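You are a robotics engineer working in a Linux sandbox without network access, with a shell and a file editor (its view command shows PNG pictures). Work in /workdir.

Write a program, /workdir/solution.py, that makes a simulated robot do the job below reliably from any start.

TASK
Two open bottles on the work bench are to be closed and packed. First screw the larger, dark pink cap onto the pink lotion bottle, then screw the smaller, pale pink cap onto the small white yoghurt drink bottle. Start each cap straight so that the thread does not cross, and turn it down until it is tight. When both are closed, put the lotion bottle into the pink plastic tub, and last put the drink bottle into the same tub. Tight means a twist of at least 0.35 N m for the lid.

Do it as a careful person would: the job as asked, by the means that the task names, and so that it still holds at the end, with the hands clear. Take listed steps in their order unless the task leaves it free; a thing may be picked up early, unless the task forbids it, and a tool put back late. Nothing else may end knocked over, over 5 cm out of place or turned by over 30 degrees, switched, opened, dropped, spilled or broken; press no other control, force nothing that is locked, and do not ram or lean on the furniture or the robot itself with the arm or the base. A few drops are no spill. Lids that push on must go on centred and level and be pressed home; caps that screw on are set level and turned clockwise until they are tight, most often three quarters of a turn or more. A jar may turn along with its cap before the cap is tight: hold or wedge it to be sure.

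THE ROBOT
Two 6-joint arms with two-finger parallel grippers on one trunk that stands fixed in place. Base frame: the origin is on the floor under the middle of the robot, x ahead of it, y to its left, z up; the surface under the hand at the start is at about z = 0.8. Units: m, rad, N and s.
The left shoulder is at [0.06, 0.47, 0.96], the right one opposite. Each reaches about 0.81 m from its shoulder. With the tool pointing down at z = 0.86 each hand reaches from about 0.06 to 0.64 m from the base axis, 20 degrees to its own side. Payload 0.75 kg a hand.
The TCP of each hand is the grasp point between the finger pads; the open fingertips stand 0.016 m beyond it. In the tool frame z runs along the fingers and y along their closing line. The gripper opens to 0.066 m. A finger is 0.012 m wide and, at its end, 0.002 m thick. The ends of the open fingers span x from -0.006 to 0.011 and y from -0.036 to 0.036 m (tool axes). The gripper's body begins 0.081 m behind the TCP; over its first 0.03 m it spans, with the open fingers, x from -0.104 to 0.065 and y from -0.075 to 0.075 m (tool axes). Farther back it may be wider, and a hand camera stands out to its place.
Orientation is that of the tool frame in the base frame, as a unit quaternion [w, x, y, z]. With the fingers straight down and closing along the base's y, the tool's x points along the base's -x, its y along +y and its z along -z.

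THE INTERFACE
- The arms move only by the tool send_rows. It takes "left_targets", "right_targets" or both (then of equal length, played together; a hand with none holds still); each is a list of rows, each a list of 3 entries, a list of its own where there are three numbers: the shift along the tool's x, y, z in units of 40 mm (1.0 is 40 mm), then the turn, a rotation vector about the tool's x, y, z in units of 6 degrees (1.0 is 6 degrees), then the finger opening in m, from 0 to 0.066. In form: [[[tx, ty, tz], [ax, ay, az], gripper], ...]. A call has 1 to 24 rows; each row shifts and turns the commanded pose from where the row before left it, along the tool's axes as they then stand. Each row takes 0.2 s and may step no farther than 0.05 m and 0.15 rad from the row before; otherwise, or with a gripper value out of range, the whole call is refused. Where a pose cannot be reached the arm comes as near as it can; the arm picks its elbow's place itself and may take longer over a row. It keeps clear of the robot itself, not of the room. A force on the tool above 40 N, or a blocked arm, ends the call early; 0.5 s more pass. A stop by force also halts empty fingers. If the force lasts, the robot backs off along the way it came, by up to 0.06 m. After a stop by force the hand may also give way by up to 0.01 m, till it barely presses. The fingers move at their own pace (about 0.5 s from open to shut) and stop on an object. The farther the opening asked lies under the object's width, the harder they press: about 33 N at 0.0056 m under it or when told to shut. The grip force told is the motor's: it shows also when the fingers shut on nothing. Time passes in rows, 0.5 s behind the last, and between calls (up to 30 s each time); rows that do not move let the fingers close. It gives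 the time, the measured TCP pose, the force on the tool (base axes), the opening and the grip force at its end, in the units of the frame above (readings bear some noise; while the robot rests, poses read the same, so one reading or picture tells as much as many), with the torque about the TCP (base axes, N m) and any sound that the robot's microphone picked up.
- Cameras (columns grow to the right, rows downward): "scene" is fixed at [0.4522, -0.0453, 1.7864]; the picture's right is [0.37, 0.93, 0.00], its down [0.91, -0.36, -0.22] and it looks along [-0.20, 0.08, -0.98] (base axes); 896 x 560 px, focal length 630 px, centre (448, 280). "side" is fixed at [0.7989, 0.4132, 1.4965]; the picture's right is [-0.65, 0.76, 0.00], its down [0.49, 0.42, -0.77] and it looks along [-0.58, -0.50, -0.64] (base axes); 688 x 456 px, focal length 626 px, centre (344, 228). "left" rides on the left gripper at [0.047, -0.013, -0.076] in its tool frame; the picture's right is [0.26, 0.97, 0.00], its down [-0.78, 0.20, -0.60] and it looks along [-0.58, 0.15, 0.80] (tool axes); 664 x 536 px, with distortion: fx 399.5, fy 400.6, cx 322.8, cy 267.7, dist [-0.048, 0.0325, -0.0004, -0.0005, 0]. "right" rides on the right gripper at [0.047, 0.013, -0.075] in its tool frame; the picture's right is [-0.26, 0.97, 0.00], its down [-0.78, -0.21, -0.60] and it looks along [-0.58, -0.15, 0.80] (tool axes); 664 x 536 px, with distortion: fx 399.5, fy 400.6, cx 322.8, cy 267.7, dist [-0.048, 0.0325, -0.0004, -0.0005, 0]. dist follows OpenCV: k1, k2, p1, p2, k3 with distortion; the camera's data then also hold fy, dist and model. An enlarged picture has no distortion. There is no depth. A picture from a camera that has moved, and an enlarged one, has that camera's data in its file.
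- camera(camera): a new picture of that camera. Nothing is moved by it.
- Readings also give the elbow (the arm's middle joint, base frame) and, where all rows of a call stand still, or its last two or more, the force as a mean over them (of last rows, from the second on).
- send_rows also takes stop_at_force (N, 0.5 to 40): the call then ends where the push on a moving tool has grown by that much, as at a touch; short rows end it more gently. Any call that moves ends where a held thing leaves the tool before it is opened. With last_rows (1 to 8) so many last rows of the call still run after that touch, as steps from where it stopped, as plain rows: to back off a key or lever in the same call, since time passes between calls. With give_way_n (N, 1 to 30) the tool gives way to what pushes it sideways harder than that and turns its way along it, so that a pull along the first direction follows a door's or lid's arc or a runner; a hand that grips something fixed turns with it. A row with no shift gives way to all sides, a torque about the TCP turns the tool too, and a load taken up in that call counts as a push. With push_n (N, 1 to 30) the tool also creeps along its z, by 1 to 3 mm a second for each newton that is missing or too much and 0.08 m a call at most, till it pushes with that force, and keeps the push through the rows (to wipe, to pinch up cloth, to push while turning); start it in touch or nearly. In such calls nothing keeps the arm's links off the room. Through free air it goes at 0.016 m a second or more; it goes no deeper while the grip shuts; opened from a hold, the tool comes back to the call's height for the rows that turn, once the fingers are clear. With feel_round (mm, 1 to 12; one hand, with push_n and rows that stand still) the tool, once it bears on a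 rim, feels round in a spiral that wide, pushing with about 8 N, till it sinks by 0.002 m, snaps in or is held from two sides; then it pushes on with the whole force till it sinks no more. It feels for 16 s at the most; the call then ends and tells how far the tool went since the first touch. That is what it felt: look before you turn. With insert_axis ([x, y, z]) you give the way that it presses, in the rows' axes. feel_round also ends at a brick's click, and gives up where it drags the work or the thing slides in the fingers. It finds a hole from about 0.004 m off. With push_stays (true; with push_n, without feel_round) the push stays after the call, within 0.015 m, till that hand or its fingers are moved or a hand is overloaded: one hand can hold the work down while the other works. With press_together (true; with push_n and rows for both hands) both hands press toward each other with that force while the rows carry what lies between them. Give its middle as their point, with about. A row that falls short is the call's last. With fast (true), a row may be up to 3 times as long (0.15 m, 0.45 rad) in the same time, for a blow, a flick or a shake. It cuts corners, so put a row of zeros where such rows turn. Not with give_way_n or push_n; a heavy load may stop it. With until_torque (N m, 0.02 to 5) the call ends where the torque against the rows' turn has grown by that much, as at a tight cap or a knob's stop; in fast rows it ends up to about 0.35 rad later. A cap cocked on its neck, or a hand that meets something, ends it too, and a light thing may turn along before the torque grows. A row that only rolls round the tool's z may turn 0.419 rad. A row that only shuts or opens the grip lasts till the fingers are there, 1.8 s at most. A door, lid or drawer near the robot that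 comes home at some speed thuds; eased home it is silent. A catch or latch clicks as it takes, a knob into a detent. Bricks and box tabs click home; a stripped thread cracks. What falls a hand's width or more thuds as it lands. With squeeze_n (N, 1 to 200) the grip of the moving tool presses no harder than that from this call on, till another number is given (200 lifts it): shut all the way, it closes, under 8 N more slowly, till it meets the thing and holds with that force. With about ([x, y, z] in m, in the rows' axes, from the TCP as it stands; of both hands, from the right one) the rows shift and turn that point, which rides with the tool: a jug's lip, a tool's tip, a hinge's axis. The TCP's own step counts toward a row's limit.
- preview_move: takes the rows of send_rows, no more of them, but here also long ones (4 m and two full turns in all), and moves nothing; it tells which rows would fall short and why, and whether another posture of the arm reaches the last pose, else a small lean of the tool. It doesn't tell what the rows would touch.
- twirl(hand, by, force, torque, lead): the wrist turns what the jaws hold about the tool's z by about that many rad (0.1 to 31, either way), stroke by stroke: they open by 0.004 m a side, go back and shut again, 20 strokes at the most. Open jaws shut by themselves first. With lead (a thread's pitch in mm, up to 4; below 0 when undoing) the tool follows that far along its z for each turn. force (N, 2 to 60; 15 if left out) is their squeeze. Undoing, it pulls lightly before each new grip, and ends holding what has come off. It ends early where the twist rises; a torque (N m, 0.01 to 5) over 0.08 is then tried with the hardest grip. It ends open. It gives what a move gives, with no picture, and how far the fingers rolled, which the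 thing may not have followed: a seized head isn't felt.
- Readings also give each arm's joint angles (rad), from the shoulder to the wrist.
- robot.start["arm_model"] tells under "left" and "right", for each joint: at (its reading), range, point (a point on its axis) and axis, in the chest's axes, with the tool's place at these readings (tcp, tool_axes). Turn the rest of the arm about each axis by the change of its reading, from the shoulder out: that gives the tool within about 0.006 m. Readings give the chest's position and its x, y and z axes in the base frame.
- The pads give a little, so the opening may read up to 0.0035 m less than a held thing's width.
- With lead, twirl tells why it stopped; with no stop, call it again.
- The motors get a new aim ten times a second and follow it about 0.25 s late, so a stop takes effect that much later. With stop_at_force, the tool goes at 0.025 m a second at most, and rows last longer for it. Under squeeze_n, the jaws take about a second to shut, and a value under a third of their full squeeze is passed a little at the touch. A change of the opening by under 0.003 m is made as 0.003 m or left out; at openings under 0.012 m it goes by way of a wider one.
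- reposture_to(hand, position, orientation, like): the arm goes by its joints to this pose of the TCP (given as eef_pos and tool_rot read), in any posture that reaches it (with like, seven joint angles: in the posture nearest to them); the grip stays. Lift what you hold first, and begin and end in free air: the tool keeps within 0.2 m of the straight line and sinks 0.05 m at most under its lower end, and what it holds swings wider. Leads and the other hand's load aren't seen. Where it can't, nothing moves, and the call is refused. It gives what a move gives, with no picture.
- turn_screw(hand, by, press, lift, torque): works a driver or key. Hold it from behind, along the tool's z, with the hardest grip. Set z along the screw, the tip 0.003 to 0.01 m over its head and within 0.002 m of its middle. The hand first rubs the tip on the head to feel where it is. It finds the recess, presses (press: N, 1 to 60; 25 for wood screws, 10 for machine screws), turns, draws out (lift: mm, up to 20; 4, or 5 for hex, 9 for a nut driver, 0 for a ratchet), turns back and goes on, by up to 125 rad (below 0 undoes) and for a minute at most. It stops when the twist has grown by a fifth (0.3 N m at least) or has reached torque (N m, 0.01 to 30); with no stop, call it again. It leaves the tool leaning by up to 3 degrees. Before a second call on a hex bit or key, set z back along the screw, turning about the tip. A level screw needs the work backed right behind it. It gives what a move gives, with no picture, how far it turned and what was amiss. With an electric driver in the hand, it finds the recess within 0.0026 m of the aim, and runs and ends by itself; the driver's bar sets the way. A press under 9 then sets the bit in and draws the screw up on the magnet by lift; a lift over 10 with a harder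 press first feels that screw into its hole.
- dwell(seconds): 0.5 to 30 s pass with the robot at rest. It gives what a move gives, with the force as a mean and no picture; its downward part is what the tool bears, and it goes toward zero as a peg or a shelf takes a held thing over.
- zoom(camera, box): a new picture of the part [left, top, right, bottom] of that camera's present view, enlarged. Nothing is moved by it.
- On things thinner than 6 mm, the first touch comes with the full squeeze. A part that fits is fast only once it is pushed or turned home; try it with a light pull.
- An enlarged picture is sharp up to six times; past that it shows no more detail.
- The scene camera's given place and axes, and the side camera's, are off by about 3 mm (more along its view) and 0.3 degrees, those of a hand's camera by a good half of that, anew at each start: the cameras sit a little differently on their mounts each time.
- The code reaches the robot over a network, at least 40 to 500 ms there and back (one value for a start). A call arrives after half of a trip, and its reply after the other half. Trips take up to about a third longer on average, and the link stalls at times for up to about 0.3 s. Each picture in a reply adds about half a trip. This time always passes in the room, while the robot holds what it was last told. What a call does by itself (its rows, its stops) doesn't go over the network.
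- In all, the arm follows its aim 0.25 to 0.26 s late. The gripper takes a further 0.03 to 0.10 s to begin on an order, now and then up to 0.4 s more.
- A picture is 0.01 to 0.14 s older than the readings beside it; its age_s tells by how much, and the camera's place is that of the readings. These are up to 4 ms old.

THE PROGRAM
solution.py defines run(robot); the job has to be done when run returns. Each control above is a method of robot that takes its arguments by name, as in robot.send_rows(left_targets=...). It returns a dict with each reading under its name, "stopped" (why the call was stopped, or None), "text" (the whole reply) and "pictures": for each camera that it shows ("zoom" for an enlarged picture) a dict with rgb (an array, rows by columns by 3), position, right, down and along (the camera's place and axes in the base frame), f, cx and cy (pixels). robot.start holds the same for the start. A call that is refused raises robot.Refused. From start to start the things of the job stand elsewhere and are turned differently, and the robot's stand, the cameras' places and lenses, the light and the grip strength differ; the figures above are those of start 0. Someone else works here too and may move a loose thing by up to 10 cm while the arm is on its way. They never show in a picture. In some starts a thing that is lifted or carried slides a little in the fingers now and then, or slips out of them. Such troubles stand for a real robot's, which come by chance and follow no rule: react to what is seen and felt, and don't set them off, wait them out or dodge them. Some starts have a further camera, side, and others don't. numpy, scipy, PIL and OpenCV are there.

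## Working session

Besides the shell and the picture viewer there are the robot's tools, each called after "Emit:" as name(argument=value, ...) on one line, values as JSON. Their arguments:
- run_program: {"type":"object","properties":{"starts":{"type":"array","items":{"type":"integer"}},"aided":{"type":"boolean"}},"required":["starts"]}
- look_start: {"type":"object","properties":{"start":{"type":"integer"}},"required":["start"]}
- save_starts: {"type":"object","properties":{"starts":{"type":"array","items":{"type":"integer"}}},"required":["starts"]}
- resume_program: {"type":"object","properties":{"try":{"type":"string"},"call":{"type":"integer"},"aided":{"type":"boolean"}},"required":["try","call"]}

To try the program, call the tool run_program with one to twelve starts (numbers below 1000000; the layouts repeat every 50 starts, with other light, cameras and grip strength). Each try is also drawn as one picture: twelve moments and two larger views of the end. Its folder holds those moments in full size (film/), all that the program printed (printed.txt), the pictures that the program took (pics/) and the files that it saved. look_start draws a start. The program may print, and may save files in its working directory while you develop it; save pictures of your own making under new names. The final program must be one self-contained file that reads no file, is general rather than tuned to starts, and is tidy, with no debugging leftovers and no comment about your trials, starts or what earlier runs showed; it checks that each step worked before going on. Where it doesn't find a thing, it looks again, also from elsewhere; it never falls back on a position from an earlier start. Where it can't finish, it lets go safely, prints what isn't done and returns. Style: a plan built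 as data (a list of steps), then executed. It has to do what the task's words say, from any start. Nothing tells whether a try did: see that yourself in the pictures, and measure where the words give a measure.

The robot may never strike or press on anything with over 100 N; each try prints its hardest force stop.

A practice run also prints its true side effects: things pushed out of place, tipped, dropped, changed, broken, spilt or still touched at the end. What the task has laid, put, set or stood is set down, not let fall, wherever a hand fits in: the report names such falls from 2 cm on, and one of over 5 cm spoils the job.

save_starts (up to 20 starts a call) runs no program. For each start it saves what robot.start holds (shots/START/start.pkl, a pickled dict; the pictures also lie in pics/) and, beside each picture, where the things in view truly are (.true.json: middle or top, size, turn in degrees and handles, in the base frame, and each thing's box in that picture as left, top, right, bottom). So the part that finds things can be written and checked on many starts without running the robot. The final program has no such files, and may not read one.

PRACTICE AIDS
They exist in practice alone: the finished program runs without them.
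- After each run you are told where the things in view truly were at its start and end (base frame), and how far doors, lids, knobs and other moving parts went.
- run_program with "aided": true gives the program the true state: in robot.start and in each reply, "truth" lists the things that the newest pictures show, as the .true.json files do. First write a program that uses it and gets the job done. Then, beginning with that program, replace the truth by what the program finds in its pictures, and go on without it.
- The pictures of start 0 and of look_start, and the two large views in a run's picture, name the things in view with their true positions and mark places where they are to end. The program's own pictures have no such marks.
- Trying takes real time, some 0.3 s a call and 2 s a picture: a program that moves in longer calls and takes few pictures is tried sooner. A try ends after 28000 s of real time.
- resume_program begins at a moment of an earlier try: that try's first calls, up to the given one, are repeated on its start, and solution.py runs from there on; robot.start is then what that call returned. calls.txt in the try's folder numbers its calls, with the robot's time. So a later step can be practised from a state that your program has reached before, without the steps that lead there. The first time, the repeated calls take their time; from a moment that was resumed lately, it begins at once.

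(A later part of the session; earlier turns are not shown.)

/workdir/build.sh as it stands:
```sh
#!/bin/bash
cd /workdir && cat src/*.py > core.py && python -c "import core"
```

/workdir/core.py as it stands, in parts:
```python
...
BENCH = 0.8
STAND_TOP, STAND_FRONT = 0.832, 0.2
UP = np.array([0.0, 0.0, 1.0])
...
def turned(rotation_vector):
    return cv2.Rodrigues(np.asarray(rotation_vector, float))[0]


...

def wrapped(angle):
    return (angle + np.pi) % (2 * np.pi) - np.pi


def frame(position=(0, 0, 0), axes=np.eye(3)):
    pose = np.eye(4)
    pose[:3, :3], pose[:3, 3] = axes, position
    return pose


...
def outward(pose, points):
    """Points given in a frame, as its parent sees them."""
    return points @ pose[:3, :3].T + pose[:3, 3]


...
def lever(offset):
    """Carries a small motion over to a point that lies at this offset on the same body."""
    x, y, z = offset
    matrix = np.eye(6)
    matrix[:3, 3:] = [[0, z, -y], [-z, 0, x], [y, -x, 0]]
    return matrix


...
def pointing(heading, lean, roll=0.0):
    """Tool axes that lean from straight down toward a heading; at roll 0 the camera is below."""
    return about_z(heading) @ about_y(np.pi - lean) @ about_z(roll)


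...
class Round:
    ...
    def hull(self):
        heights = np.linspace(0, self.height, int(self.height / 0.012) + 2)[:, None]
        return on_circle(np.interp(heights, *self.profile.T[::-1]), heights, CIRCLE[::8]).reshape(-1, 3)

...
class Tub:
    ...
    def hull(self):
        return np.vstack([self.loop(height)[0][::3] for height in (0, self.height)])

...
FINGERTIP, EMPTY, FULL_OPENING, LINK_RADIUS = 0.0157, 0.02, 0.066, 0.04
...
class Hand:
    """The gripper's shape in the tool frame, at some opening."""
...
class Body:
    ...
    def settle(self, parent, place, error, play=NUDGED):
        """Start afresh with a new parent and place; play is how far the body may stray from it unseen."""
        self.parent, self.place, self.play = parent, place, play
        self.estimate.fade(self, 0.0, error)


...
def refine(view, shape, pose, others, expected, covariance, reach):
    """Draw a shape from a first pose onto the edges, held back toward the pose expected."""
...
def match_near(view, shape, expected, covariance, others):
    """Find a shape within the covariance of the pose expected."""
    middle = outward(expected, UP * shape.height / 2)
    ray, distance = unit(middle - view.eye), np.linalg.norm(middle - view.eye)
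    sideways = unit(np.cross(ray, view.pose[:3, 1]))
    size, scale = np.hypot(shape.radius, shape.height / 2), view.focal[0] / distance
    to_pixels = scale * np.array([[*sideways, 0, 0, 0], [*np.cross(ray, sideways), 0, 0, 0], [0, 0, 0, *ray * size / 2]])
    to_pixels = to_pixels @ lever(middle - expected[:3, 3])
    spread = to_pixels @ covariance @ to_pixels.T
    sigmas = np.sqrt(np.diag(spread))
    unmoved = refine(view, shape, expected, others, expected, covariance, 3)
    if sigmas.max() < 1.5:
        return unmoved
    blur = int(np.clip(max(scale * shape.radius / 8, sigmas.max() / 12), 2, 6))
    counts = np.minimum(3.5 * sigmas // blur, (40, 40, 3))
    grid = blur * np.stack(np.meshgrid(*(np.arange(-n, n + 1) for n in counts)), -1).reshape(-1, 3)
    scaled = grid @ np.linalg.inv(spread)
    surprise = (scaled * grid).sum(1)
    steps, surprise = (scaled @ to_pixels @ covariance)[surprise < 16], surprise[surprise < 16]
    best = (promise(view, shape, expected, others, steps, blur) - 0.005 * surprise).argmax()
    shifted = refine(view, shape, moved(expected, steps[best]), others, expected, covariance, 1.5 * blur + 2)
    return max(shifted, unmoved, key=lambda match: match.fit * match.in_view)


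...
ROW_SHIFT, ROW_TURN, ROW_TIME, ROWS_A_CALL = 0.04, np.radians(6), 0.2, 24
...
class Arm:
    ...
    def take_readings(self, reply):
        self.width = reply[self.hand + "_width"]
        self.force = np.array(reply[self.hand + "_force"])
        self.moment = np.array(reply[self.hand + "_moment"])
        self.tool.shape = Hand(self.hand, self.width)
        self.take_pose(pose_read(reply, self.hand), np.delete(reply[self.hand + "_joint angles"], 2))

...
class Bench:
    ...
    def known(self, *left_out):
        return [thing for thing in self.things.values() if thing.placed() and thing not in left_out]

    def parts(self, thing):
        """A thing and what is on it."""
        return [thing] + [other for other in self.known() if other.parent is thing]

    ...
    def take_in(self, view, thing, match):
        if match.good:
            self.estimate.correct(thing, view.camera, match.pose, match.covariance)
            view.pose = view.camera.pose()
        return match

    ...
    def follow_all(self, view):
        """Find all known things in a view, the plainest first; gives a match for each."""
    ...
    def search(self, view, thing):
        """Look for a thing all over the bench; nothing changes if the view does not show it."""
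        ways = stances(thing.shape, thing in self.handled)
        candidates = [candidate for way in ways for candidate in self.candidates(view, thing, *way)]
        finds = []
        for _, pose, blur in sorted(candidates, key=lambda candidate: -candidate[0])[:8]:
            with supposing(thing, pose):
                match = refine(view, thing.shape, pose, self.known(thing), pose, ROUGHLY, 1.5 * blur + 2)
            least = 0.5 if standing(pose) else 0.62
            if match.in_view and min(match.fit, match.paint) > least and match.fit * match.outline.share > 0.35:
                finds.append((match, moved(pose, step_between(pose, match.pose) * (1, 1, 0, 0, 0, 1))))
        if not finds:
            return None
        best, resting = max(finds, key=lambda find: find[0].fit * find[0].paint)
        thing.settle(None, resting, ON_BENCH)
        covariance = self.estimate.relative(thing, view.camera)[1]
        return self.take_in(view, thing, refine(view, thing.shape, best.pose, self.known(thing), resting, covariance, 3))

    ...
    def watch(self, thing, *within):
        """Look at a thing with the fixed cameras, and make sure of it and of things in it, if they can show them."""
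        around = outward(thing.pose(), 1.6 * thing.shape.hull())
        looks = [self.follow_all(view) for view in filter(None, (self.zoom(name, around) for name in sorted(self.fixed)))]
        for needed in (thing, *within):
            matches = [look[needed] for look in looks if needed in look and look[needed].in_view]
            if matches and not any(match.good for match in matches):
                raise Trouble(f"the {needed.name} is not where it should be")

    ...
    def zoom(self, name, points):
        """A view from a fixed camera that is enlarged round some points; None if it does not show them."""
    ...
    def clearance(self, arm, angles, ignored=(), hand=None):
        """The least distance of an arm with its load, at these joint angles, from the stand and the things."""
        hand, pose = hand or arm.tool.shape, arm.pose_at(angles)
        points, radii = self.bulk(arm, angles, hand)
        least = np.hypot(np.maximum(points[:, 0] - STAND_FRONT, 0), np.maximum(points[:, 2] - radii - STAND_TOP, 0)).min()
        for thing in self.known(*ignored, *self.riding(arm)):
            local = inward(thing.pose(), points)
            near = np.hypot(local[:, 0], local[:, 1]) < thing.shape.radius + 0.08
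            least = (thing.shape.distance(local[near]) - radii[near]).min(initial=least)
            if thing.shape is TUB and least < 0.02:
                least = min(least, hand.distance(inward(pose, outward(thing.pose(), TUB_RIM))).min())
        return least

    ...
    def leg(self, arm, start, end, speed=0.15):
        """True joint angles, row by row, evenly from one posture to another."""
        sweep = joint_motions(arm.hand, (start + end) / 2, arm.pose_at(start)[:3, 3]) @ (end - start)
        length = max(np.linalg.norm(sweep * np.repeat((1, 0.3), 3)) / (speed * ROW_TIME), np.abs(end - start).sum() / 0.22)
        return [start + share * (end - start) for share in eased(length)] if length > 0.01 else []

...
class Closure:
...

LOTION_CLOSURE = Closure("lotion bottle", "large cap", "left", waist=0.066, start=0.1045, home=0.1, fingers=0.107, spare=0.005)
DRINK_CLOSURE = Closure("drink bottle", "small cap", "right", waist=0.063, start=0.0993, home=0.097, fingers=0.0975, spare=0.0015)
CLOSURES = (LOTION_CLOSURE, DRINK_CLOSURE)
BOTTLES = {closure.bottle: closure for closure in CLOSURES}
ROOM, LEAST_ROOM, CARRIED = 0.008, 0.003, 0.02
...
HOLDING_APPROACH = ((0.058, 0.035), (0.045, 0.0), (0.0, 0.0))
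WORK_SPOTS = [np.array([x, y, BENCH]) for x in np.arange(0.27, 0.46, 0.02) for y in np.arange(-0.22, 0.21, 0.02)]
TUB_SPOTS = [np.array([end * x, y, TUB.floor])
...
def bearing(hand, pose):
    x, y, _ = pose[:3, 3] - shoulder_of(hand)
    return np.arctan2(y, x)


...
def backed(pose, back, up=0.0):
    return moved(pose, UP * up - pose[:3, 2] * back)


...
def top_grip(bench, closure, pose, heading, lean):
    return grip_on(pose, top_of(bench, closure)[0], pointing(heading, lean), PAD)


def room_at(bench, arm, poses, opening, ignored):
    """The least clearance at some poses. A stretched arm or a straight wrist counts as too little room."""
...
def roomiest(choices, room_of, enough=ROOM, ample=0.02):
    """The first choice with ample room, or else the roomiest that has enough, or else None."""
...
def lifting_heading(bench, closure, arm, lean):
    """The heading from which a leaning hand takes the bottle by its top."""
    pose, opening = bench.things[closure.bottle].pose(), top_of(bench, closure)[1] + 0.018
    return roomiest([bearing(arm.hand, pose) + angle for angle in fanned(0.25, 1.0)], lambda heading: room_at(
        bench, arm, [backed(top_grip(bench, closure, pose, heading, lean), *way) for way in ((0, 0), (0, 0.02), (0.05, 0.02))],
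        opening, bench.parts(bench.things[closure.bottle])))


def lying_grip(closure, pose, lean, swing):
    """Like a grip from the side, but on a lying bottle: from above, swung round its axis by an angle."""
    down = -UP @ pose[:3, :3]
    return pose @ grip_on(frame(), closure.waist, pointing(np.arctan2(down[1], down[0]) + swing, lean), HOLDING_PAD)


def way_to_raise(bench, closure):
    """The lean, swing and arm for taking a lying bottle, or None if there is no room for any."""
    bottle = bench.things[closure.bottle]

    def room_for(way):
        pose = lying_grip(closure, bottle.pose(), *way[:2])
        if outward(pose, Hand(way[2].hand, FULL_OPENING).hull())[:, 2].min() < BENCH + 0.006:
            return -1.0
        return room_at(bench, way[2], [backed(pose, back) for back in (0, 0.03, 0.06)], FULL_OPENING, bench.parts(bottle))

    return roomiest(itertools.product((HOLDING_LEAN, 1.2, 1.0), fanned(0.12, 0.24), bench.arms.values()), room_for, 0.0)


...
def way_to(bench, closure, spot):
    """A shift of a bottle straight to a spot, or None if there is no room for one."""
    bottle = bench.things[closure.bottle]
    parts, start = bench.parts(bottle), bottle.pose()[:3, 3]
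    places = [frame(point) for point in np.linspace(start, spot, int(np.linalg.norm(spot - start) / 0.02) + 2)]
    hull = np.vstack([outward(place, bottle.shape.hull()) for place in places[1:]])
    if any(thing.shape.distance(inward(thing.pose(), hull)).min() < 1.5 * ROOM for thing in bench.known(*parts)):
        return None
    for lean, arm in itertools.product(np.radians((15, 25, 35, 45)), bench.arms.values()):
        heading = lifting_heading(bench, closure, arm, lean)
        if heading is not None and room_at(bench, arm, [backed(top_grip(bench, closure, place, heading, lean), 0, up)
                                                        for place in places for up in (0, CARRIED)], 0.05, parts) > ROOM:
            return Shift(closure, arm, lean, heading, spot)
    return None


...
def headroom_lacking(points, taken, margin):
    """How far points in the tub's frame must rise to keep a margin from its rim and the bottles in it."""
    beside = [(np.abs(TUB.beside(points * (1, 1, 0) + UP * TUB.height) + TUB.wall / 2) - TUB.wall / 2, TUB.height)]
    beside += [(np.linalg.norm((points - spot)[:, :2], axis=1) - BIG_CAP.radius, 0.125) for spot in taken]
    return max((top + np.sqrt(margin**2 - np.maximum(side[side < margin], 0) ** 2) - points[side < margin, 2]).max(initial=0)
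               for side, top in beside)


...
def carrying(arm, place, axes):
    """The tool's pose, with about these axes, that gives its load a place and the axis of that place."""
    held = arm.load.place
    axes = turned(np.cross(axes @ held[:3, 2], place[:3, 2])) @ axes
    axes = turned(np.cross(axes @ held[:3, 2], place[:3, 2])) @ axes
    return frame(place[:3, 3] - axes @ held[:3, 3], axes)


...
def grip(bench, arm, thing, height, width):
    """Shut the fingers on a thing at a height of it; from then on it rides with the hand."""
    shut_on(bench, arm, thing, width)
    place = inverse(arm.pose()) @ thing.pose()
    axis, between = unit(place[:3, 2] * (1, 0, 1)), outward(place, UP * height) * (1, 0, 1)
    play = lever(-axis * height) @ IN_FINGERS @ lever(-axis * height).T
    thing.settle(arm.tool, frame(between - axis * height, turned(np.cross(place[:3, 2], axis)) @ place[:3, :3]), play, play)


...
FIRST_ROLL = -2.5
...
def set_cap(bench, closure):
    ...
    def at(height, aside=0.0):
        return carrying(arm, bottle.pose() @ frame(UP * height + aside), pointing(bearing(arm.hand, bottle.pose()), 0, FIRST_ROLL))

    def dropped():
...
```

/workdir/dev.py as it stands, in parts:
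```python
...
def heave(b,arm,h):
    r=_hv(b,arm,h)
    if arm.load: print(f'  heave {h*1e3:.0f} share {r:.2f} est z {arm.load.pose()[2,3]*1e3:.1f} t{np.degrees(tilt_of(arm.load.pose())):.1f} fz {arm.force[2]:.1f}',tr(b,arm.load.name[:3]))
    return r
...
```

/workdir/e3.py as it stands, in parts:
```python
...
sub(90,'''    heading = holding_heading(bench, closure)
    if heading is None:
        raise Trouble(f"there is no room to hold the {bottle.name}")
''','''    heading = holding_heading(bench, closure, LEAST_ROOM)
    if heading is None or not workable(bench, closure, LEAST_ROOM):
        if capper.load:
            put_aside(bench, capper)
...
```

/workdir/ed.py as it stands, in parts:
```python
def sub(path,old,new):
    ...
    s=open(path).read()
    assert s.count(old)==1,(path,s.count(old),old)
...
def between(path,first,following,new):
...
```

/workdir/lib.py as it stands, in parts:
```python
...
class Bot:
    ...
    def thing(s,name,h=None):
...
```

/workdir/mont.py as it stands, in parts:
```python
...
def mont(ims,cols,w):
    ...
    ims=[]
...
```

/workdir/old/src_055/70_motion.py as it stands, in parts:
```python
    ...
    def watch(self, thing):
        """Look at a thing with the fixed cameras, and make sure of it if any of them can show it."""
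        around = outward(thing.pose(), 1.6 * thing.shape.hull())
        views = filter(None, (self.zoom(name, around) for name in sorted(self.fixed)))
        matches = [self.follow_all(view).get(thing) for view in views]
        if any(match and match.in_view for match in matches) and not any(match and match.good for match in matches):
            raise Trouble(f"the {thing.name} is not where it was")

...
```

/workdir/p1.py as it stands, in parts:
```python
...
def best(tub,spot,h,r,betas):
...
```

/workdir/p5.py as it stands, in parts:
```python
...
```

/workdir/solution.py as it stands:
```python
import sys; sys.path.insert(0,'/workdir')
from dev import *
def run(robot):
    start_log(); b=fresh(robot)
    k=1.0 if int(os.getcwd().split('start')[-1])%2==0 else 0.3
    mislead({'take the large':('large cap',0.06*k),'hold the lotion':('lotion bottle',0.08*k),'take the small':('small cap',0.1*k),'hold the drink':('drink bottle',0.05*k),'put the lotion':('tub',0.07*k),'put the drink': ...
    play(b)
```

```bash
cd /workdir; python3 - <<'E'
from ed import *
sub(10,'''def wrapped(angle):
    return (angle + np.pi) % (2 * np.pi) - np.pi


''','')
sub(50,'''        self.force = np.array(reply[self.hand + "_force"])
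''','')
sub(40,'''    to_pixels = scale * np.array([[*sideways, 0, 0, 0], [*np.cross(ray, sideways), 0, 0, 0], [0, 0, 0, *ray * size / 2]])
    to_pixels = to_pixels @ lever(middle - expected[:3, 3])
''','''    ways = np.array([[*sideways, 0, 0, 0], [*np.cross(ray, sideways), 0, 0, 0], [0, 0, 0, *ray * size / 2]])
    to_pixels = scale * ways @ lever(middle - expected[:3, 3])
''')
sub(60,'''        return self.take_in(view, thing, refine(view, thing.shape, best.pose, self.known(thing), resting, covariance, 3))''','''        match = refine(view, thing.shape, best.pose, self.known(thing), resting, covariance, 3)
        return self.take_in(view, thing, match)''')
sub(70,'''        looks = [self.follow_all(view) for view in filter(None, (self.zoom(name, around) for name in sorted(self.fixed)))]
''','''        views = filter(None, (self.zoom(name, around) for name in sorted(self.fixed)))
        looks = [self.follow_all(view) for view in views]
''')
sub(70,'''        least = np.hypot(np.maximum(points[:, 0] - STAND_FRONT, 0), np.maximum(points[:, 2] - radii - STAND_TOP, 0)).min()
''','''        least = np.hypot(*np.maximum([points[:, 0] - STAND_FRONT, points[:, 2] - radii - STAND_TOP], 0)).min()
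''')
sub(70,'''        length = max(np.linalg.norm(sweep * np.repeat((1, 0.3), 3)) / (speed * ROW_TIME), np.abs(end - start).sum() / 0.22)
''','''        way = np.linalg.norm(sweep * np.repeat((1, 0.3), 3))
        length = max(way / (speed * ROW_TIME), np.abs(end - start).sum() / 0.22)
''')
sub(80,'''"left", waist=0.066,''','''"left",
                         waist=0.066,''')
sub(80,'''"right", waist=0.063,''','''"right",
                        waist=0.063,''')
sub(80,'''        bench, arm, [backed(top_grip(bench, closure, pose, heading, lean), *way) for way in ((0, 0), (0, 0.02), (0.05, 0.02))],
''','''        bench, arm, [backed(top_grip(bench, closure, pose, heading, lean), *way) for way in LIFTING_APPROACH],
''')
sub(80,'''WORK_SPOTS = ''','''LIFTING_APPROACH = ((0.05, 0.02), (0.0, 0.02), (0.0, 0.0))
WORK_SPOTS = ''')
between(80,"    def room_for(way):","    return roomiest(itertools.product((HOLDING",'''    def room_for(way):
        lean, swing, arm = way
        pose = lying_grip(closure, bottle.pose(), lean, swing)
        if outward(pose, Hand(arm.hand, FULL_OPENING).hull())[:, 2].min() < BENCH + 0.006:
            return -1.0
        return room_at(bench, arm, [backed(pose, back) for back in (0, 0.03, 0.06)], FULL_OPENING, bench.parts(bottle))

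''')
sub(80,'''        if heading is not None and room_at(bench, arm, [backed(top_grip(bench, closure, place, heading, lean), 0, up)
                                                        for place in places for up in (0, CARRIED)], 0.05, parts) > ROOM:
            return''','''        if heading is None:
            continue
        grips = [top_grip(bench, closure, place, heading, lean) for place in places]
        if room_at(bench, arm, [backed(pose, 0, up) for pose in grips for up in (0, CARRIED)], 0.05, parts) > ROOM:
            return''')
sub(80,'''    return max((top + np.sqrt(margin**2 - np.maximum(side[side < margin], 0) ** 2) - points[side < margin, 2]).max(initial=0)
               for side, top in beside)''','''    return max((top + np.sqrt(margin**2 - np.clip(side, 0, margin) ** 2) - points[:, 2])[side < margin].max(initial=0)
               for side, top in beside)''')
sub(90,'''    thing.settle(arm.tool, frame(between - axis * height, turned(np.cross(place[:3, 2], axis)) @ place[:3, :3]), play, play)
''','''    squared = turned(np.cross(place[:3, 2], axis)) @ place[:3, :3]
    thing.settle(arm.tool, frame(between - axis * height, squared), play, play)
''')
sub(90,'''        return carrying(arm, bottle.pose() @ frame(UP * height + aside), pointing(bearing(arm.hand, bottle.pose()), 0, FIRST_ROLL))
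''','''        axes = pointing(bearing(arm.hand, bottle.pose()), 0, FIRST_ROLL)
        return carrying(arm, bottle.pose() @ frame(UP * height + aside), axes)
''')
s=open('dev.py').read().replace(" fz {arm.force[2]:.1f}",""); open('dev.py','w').write(s)
E
./build.sh; awk 'length>120{print FILENAME":"FNR": "length": "$0}' src/*.py; python3 -W error -c "
import numpy as np
for m in (0.004,0.011): print(m**2-np.clip(np.array([1.0,m]),0,m)**2)"; timeout 100 python3 p5.py 0 | head -8; cp core.py solution.py; cp core.py old/final_060.py
```

```text
[0. 0.]
[0. 0.]
 0 0.534 -0.083 y  -9 r -28,-8 l41 g 0 e | r  35, 0 l20 g 0 e 6s
 2 0.630 -0.002 y  89 l -28, 8 l53 g22 m | r  35, 0 l46 g30 m 10s
 4 0.598 -0.072 y  85 r  35,-8 l41 g12 m | r -28,-8 l37 g 0 m 9s
 6 0.583  0.034 y  88 l  35, 8 l45 g15 m | l -28, 8 l34 g 0 F 13s
 8 0.551 -0.090 y   1 r  35, 8 l35 g 0 e | r -28, 0 l24 g 0 e 9s
10 0.568 -0.062 y -11 r -28,-8 l38 g 3 m | r  35,-8 l29 g 0 m 8s
12 0.545 -0.007 y -40 l  35, 0 l30 g 0 e | r -28,-8 l36 g 0 m 13s
14 0.552 -0.041 y   7 r -28, 8 l28 g 0 e | r  35, 8 l40 g 1 m 8s
Traceback (most recent call last):
  File "/workdir/p5.py", line 14, in <module>
    print(f'{s:2d} {t[0,3]:.3f} {t[1,3]:6.3f} y{(np.degrees(np.arctan2(t[1,0],t[0,0]))+90)%180-90:4.0f}',gaps(s),f'{time.process_time()-t0:.0f}s',flush=True)
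    ~~~~~^^^^^^^^^^^^^^^^^^^^^^^^^^^^^^^^^^^^^^^^^^^^^^^^^^^^^^^^^^^^^^^^^^^^^^^^^^^^^^^^^^^^^^^^^^^^^^^^^^^^^^^^^^^^^^^^^^^^^^^^^^^^^^^^^^^^^^^^^^^^^^^^^^^^
BrokenPipeError: [Errno 32] Broken pipe
Exception ignored on flushing sys.stdout:
BrokenPipeError: [Errno 32] Broken pipe
```

Emit:
run_program(starts=[58,67,70,71,75,76])

```text
start 58: the program ran to its end; ended at 601 s after 401 calls; force stops 0; side effects: none; picture: runs/060_start58/film.png
truly, at the start (base frame, m): lotion bottle middle [0.354, 0.027, 0.858], turned -141.0 degrees; yoghurt drink middle [0.44, 0.008, 0.851], turned 86.0 degrees; pink strainer tub top [0.551, -0.09, 0.804], turned 1.0 degrees; lid middle [0.3, 0.18, 0.81], turned -90.0 degrees; lid middle [0.3, -0.2, 0.805], turned -90.0 degrees; pink strainer tub middle [0.551, -0.09, 0.876], turned 1.0 degrees; stiff noodle dough bar middle [0.5, 0.31, 0.821], turned -86.0 degrees
truly, at the end (base frame, m): lotion bottle middle [0.578, -0.081, 0.862], turned 172.0 degrees; yoghurt drink middle [0.52, -0.086, 0.855], turned 41.0 degrees; pink strainer tub top [0.551, -0.09, 0.804], turned 1.0 degrees; takeaway cup middle [0.53, -0.49, 0.848], turned -90.0 degrees; stiff noodle dough bar middle [0.5, 0.31, 0.821], turned -86.0 degrees; sauce dish middle [0.32, -0.65, 0.812], turned -90.0 degrees
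truly, parts that move: noodle press crank turns from 0 (shut) to 360 (open) degrees: 0 at the start, 0 to 0 on the way, 0 at the end; cake press lever turns from 0 (shut) to 44 (open) degrees: -0 at the start, -0 to -0 on the way, -0 at the end; cup sealer power switch turns from -10 (shut) to 10 (open) degrees: -10 at the start, -10 to -10 on the way, -10 at the end; sesame mill drawer slides from 0 (shut) to 74 (open) mm: 0 at the start, 0 to 0 on the way, 0 at the end; cup sealer lever turns from 0 (shut) to 44 (open) degrees: -0 at the start, -0 to -0 on the way, -0 at the end; sesame mill crank turns from 0 (shut) to 360 (open) degrees: -0 at the start, -0 to -0 on the way, -0 at the end
Both bottles are closed and in the tub.

start 67: the program ran to its end; ended at 562 s after 405 calls; force stops 0; side effects: none; picture: runs/060_start67/film.png
truly, at the start (base frame, m): lotion bottle middle [0.427, 0.053, 0.858], turned 86.0 degrees; yoghurt drink middle [0.37, -0.034, 0.851], turned -171.0 degrees; pink strainer tub top [0.572, -0.059, 0.804], turned -94.0 degrees; lid middle [0.3, 0.18, 0.81], turned -90.0 degrees; lid middle [0.3, -0.2, 0.805], turned -90.0 degrees; pink strainer tub middle [0.572, -0.059, 0.876], turned -94.0 degrees; stiff noodle dough bar middle [0.5, 0.31, 0.821], turned -86.0 degrees
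truly, at the end (base frame, m): lotion bottle middle [0.569, -0.086, 0.862], turned 25.0 degrees; yoghurt drink middle [0.588, -0.019, 0.855], turned -172.0 degrees; pink strainer tub top [0.572, -0.059, 0.804], turned -94.0 degrees; takeaway cup middle [0.53, -0.49, 0.848], turned -90.0 degrees; stiff noodle dough bar middle [0.5, 0.31, 0.821], turned -86.0 degrees; sauce dish middle [0.32, -0.65, 0.812], turned -90.0 degrees
truly, parts that move: noodle press crank turns from 0 (shut) to 360 (open) degrees: 0 at the start, 0 to 0 on the way, 0 at the end; cake press lever turns from 0 (shut) to 44 (open) degrees: -0 at the start, -0 to -0 on the way, -0 at the end; cup sealer power switch turns from -10 (shut) to 10 (open) degrees: -10 at the start, -10 to -10 on the way, -10 at the end; sesame mill drawer slides from 0 (shut) to 74 (open) mm: 0 at the start, 0 to 0 on the way, 0 at the end; sesame mill crank turns from 0 (shut) to 360 (open) degrees: -0 at the start, -0 to -0 on the way, -0 at the end; cup sealer lever turns from 0 (shut) to 44 (open) degrees: -0 at the start, -0 to -0 on the way, -0 at the end
Both bottles are closed and in the tub.

start 70: the program ran to its end; ended at 563 s after 371 calls; force stops 0; side effects: none; picture: runs/060_start70/film.png
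truly, at the start (base frame, m): lotion bottle middle [0.371, 0.102, 0.858], turned 32.0 degrees; yoghurt drink middle [0.374, -0.029, 0.851], turned 115.0 degrees; pink strainer tub top [0.547, -0.062, 0.804], turned -11.0 degrees; lid middle [0.35, 0.18, 0.81], turned -90.0 degrees; lid middle [0.35, -0.2, 0.805], turned -90.0 degrees; pink strainer tub middle [0.547, -0.062, 0.876], turned -11.0 degrees; stiff noodle dough bar middle [0.55, 0.31, 0.821], turned -86.0 degrees
truly, at the end (base frame, m): lotion bottle middle [0.586, -0.059, 0.862], turned 31.0 degrees; yoghurt drink middle [0.52, -0.047, 0.855], turned 140.0 degrees; takeaway cup middle [0.58, -0.49, 0.848], turned -90.0 degrees; sauce dish middle [0.37, -0.65, 0.812], turned -90.0 degrees
truly, parts that move: pastry tool drawer slides from 0 (shut) to 328 (open) mm: 0 at the start, 0 to 0 on the way, 0 at the end; tea spoon drawer slides from 0 (shut) to 328 (open) mm: 0 at the start, 0 to 0 on the way, 0 at the end; cake press lever turns from 0 (shut) to 44 (open) degrees: -0 at the start, -0 to -0 on the way, -0 at the end; cup sealer power switch turns from -10 (shut) to 10 (open) degrees: -10 at the start, -10 to -10 on the way, -10 at the end; cup sealer lever turns from 0 (shut) to 44 (open) degrees: -0 at the start, -0 to -0 on the way, -0 at the end; clip drawer slides from 0 (shut) to 328 (open) mm: 0 at the start, 0 to 0 on the way, 0 at the end; sesame mill crank turns from 0 (shut) to 360 (open) degrees: -0 at the start, -0 to -0 on the way, -0 at the end; sesame mill drawer slides from 0 (shut) to 74 (open) mm: 0 at the start, 0 to 0 on the way, 0 at the end
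Both bottles are closed and in the tub.

start 71: the program ran to its end; ended at 483 s after 376 calls; force stops 0; side effects: none; picture: runs/060_start71/film.png
truly, at the start (base frame, m): lotion bottle middle [0.418, 0.061, 0.858], turned 94.0 degrees; yoghurt drink middle [0.4, -0.137, 0.851], turned 29.0 degrees; pink strainer tub top [0.613, -0.028, 0.804], turned 1.0 degrees; lid middle [0.3, -0.15, 0.805], turned -90.0 degrees; lid middle [0.3, 0.23, 0.81], turned -90.0 degrees; pink strainer tub middle [0.613, -0.028, 0.876], turned 1.0 degrees
truly, at the end (base frame, m): lotion bottle middle [0.659, -0.012, 0.862], turned 67.0 degrees; yoghurt drink middle [0.59, -0.02, 0.855], turned -3.0 degrees; takeaway cup middle [0.53, -0.44, 0.848], turned -90.0 degrees; sauce dish middle [0.32, -0.6, 0.812], turned -90.0 degrees; stiff noodle dough bar middle [0.5, 0.36, 0.821], turned -86.0 degrees
truly, parts that move: cake press lever turns from 0 (shut) to 44 (open) degrees: -0 at the start, -0 to -0 on the way, -0 at the end; pastry tool drawer slides from 0 (shut) to 328 (open) mm: 0 at the start, 0 to 0 on the way, 0 at the end; cup sealer power switch turns from -10 (shut) to 10 (open) degrees: -10 at the start, -10 to -10 on the way, -10 at the end; sesame mill drawer slides from 0 (shut) to 74 (open) mm: 0 at the start, 0 to 0 on the way, 0 at the end; cup sealer lever turns from 0 (shut) to 44 (open) degrees: -0 at the start, -0 to -0 on the way, -0 at the end; noodle press crank turns from 0 (shut) to 360 (open) degrees: 0 at the start, 0 to 0 on the way, 0 at the end; kitchen scale tare button slides from 0 (shut) to 2 (open) mm: -0 at the start, -0 to -0 on the way, -0 at the end; sesame mill crank turns from 0 (shut) to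 360 (open) degrees: -0 at the start, -0 to -0 on the way, -0 at the end
Both bottles are closed and in the tub.

start 75: the program ran to its end; ended at 561 s after 369 calls; force stops 0; side effects: none; picture: runs/060_start75/film.png
truly, at the start (base frame, m): lotion bottle middle [0.379, -0.026, 0.858], turned -22.0 degrees; yoghurt drink middle [0.393, -0.114, 0.851], turned 173.0 degrees; pink strainer tub top [0.55, -0.056, 0.804], turned -13.0 degrees; lid middle [0.3, -0.2, 0.805], turned -90.0 degrees; lid middle [0.3, 0.18, 0.81], turned -90.0 degrees; pink strainer tub middle [0.55, -0.056, 0.876], turned -13.0 degrees; cup sealer lever middle [0.725, -0.25, 1.033], turned to -0.0 degrees (shut 0.0, open 44.0)
truly, at the end (base frame, m): lotion bottle middle [0.586, -0.051, 0.862], turned -32.0 degrees; yoghurt drink middle [0.524, -0.048, 0.855], turned -161.0 degrees; takeaway cup middle [0.53, -0.49, 0.848], turned -90.0 degrees; stiff noodle dough bar middle [0.5, 0.31, 0.821], turned -86.0 degrees; noodle press crank middle [0.67, 0.463, 0.915], turned to 0.0 degrees (shut 0.0, open 360.0); sauce dish middle [0.32, -0.65, 0.812], turned -90.0 degrees
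truly, parts that move: cup sealer lever turns from 0 (shut) to 44 (open) degrees: -0 at the start, -0 to -0 on the way, -0 at the end; noodle press crank turns from 0 (shut) to 360 (open) degrees: 0 at the start, 0 to 0 on the way, 0 at the end; cup sealer power switch turns from -10 (shut) to 10 (open) degrees: -10 at the start, -10 to -10 on the way, -10 at the end; cake press lever turns from 0 (shut) to 44 (open) degrees: -0 at the start, -0 to -0 on the way, -0 at the end; sesame mill drawer slides from 0 (shut) to 74 (open) mm: 0 at the start, 0 to 0 on the way, 0 at the end; noodle press roller turns from 0 (shut) to 360 (open) degrees: -0 at the start, -0 to -0 on the way, -0 at the end; kitchen scale tare button slides from 0 (shut) to 2 (open) mm: -0 at the start, -0 to -0 on the way, -0 at the end; sesame mill crank turns from 0 (shut) to 360 (open) degrees: -0 at the start, -0 to -0 on the way, -0 at the end
Both bottles are closed and in the tub.

start 76: the program ran to its end; ended at 514 s after 374 calls; force stops 0; side effects: none; picture: runs/060_start76/film.png
truly, at the start (base frame, m): lotion bottle middle [0.33, 0.003, 0.858], turned -14.0 degrees; yoghurt drink middle [0.395, -0.14, 0.851], turned -169.0 degrees; pink strainer tub top [0.548, -0.057, 0.804], turned -177.0 degrees; lid middle [0.3, 0.18, 0.81], turned -90.0 degrees; lid middle [0.3, -0.2, 0.805], turned -90.0 degrees; pink strainer tub middle [0.548, -0.057, 0.876], turned -177.0 degrees; cup sealer lever middle [0.725, -0.25, 1.033], turned to -0.0 degrees (shut 0.0, open 44.0)
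truly, at the end (base frame, m): lotion bottle middle [0.568, -0.047, 0.862], turned -58.0 degrees; yoghurt drink middle [0.51, -0.061, 0.855], turned 153.0 degrees; takeaway cup middle [0.53, -0.49, 0.848], turned -90.0 degrees; stiff noodle dough bar middle [0.5, 0.31, 0.821], turned -86.0 degrees; sauce dish middle [0.32, -0.65, 0.812], turned -90.0 degrees
truly, parts that move: cup sealer lever turns from 0 (shut) to 44 (open) degrees: -0 at the start, -0 to -0 on the way, -0 at the end; noodle press crank turns from 0 (shut) to 360 (open) degrees: 0 at the start, 0 to 0 on the way, 0 at the end; cake press lever turns from 0 (shut) to 44 (open) degrees: -0 at the start, -0 to -0 on the way, -0 at the end; cup sealer power switch turns from -10 (shut) to 10 (open) degrees: -10 at the start, -10 to -10 on the way, -10 at the end; sesame mill drawer slides from 0 (shut) to 74 (open) mm: 0 at the start, 0 to 0 on the way, 0 at the end; sesame mill crank turns from 0 (shut) to 360 (open) degrees: -0 at the start, -0 to -0 on the way, -0 at the end
Both bottles are closed and in the tub.
```

```bash
cd /workdir; cat > ends.py <<'E'
"last fixed-camera zooms of each try, and the holder's last look at each cap"
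import sys,glob,cv2,json,numpy as np
from mont import mont
ims=[]
for d in sorted(glob.glob(f'runs/{sys.argv[1]}*')):
    z=sorted(glob.glob(d+'/pics/*_zoom.png'),key=lambda p:int(p.split('/')[-1].split('_')[0]))
    two=len(glob.glob(d+'/pics/*side.png'))>0
    for p in z[-2 if two else -1:]:
        im=cv2.imread(p); cv2.putText(im,d.split('_')[-1],(8,40),0,1.3,(255,0,0),3); ims.append(im)
cv2.imwrite('v/m.png',mont(ims,int(sys.argv[2]),int(sys.argv[3])))
E
python3 ends.py 060 4 340; ls runs/060_start71
```

```text
calls.txt
film
film.png
pics
printed.txt
solution.py
```

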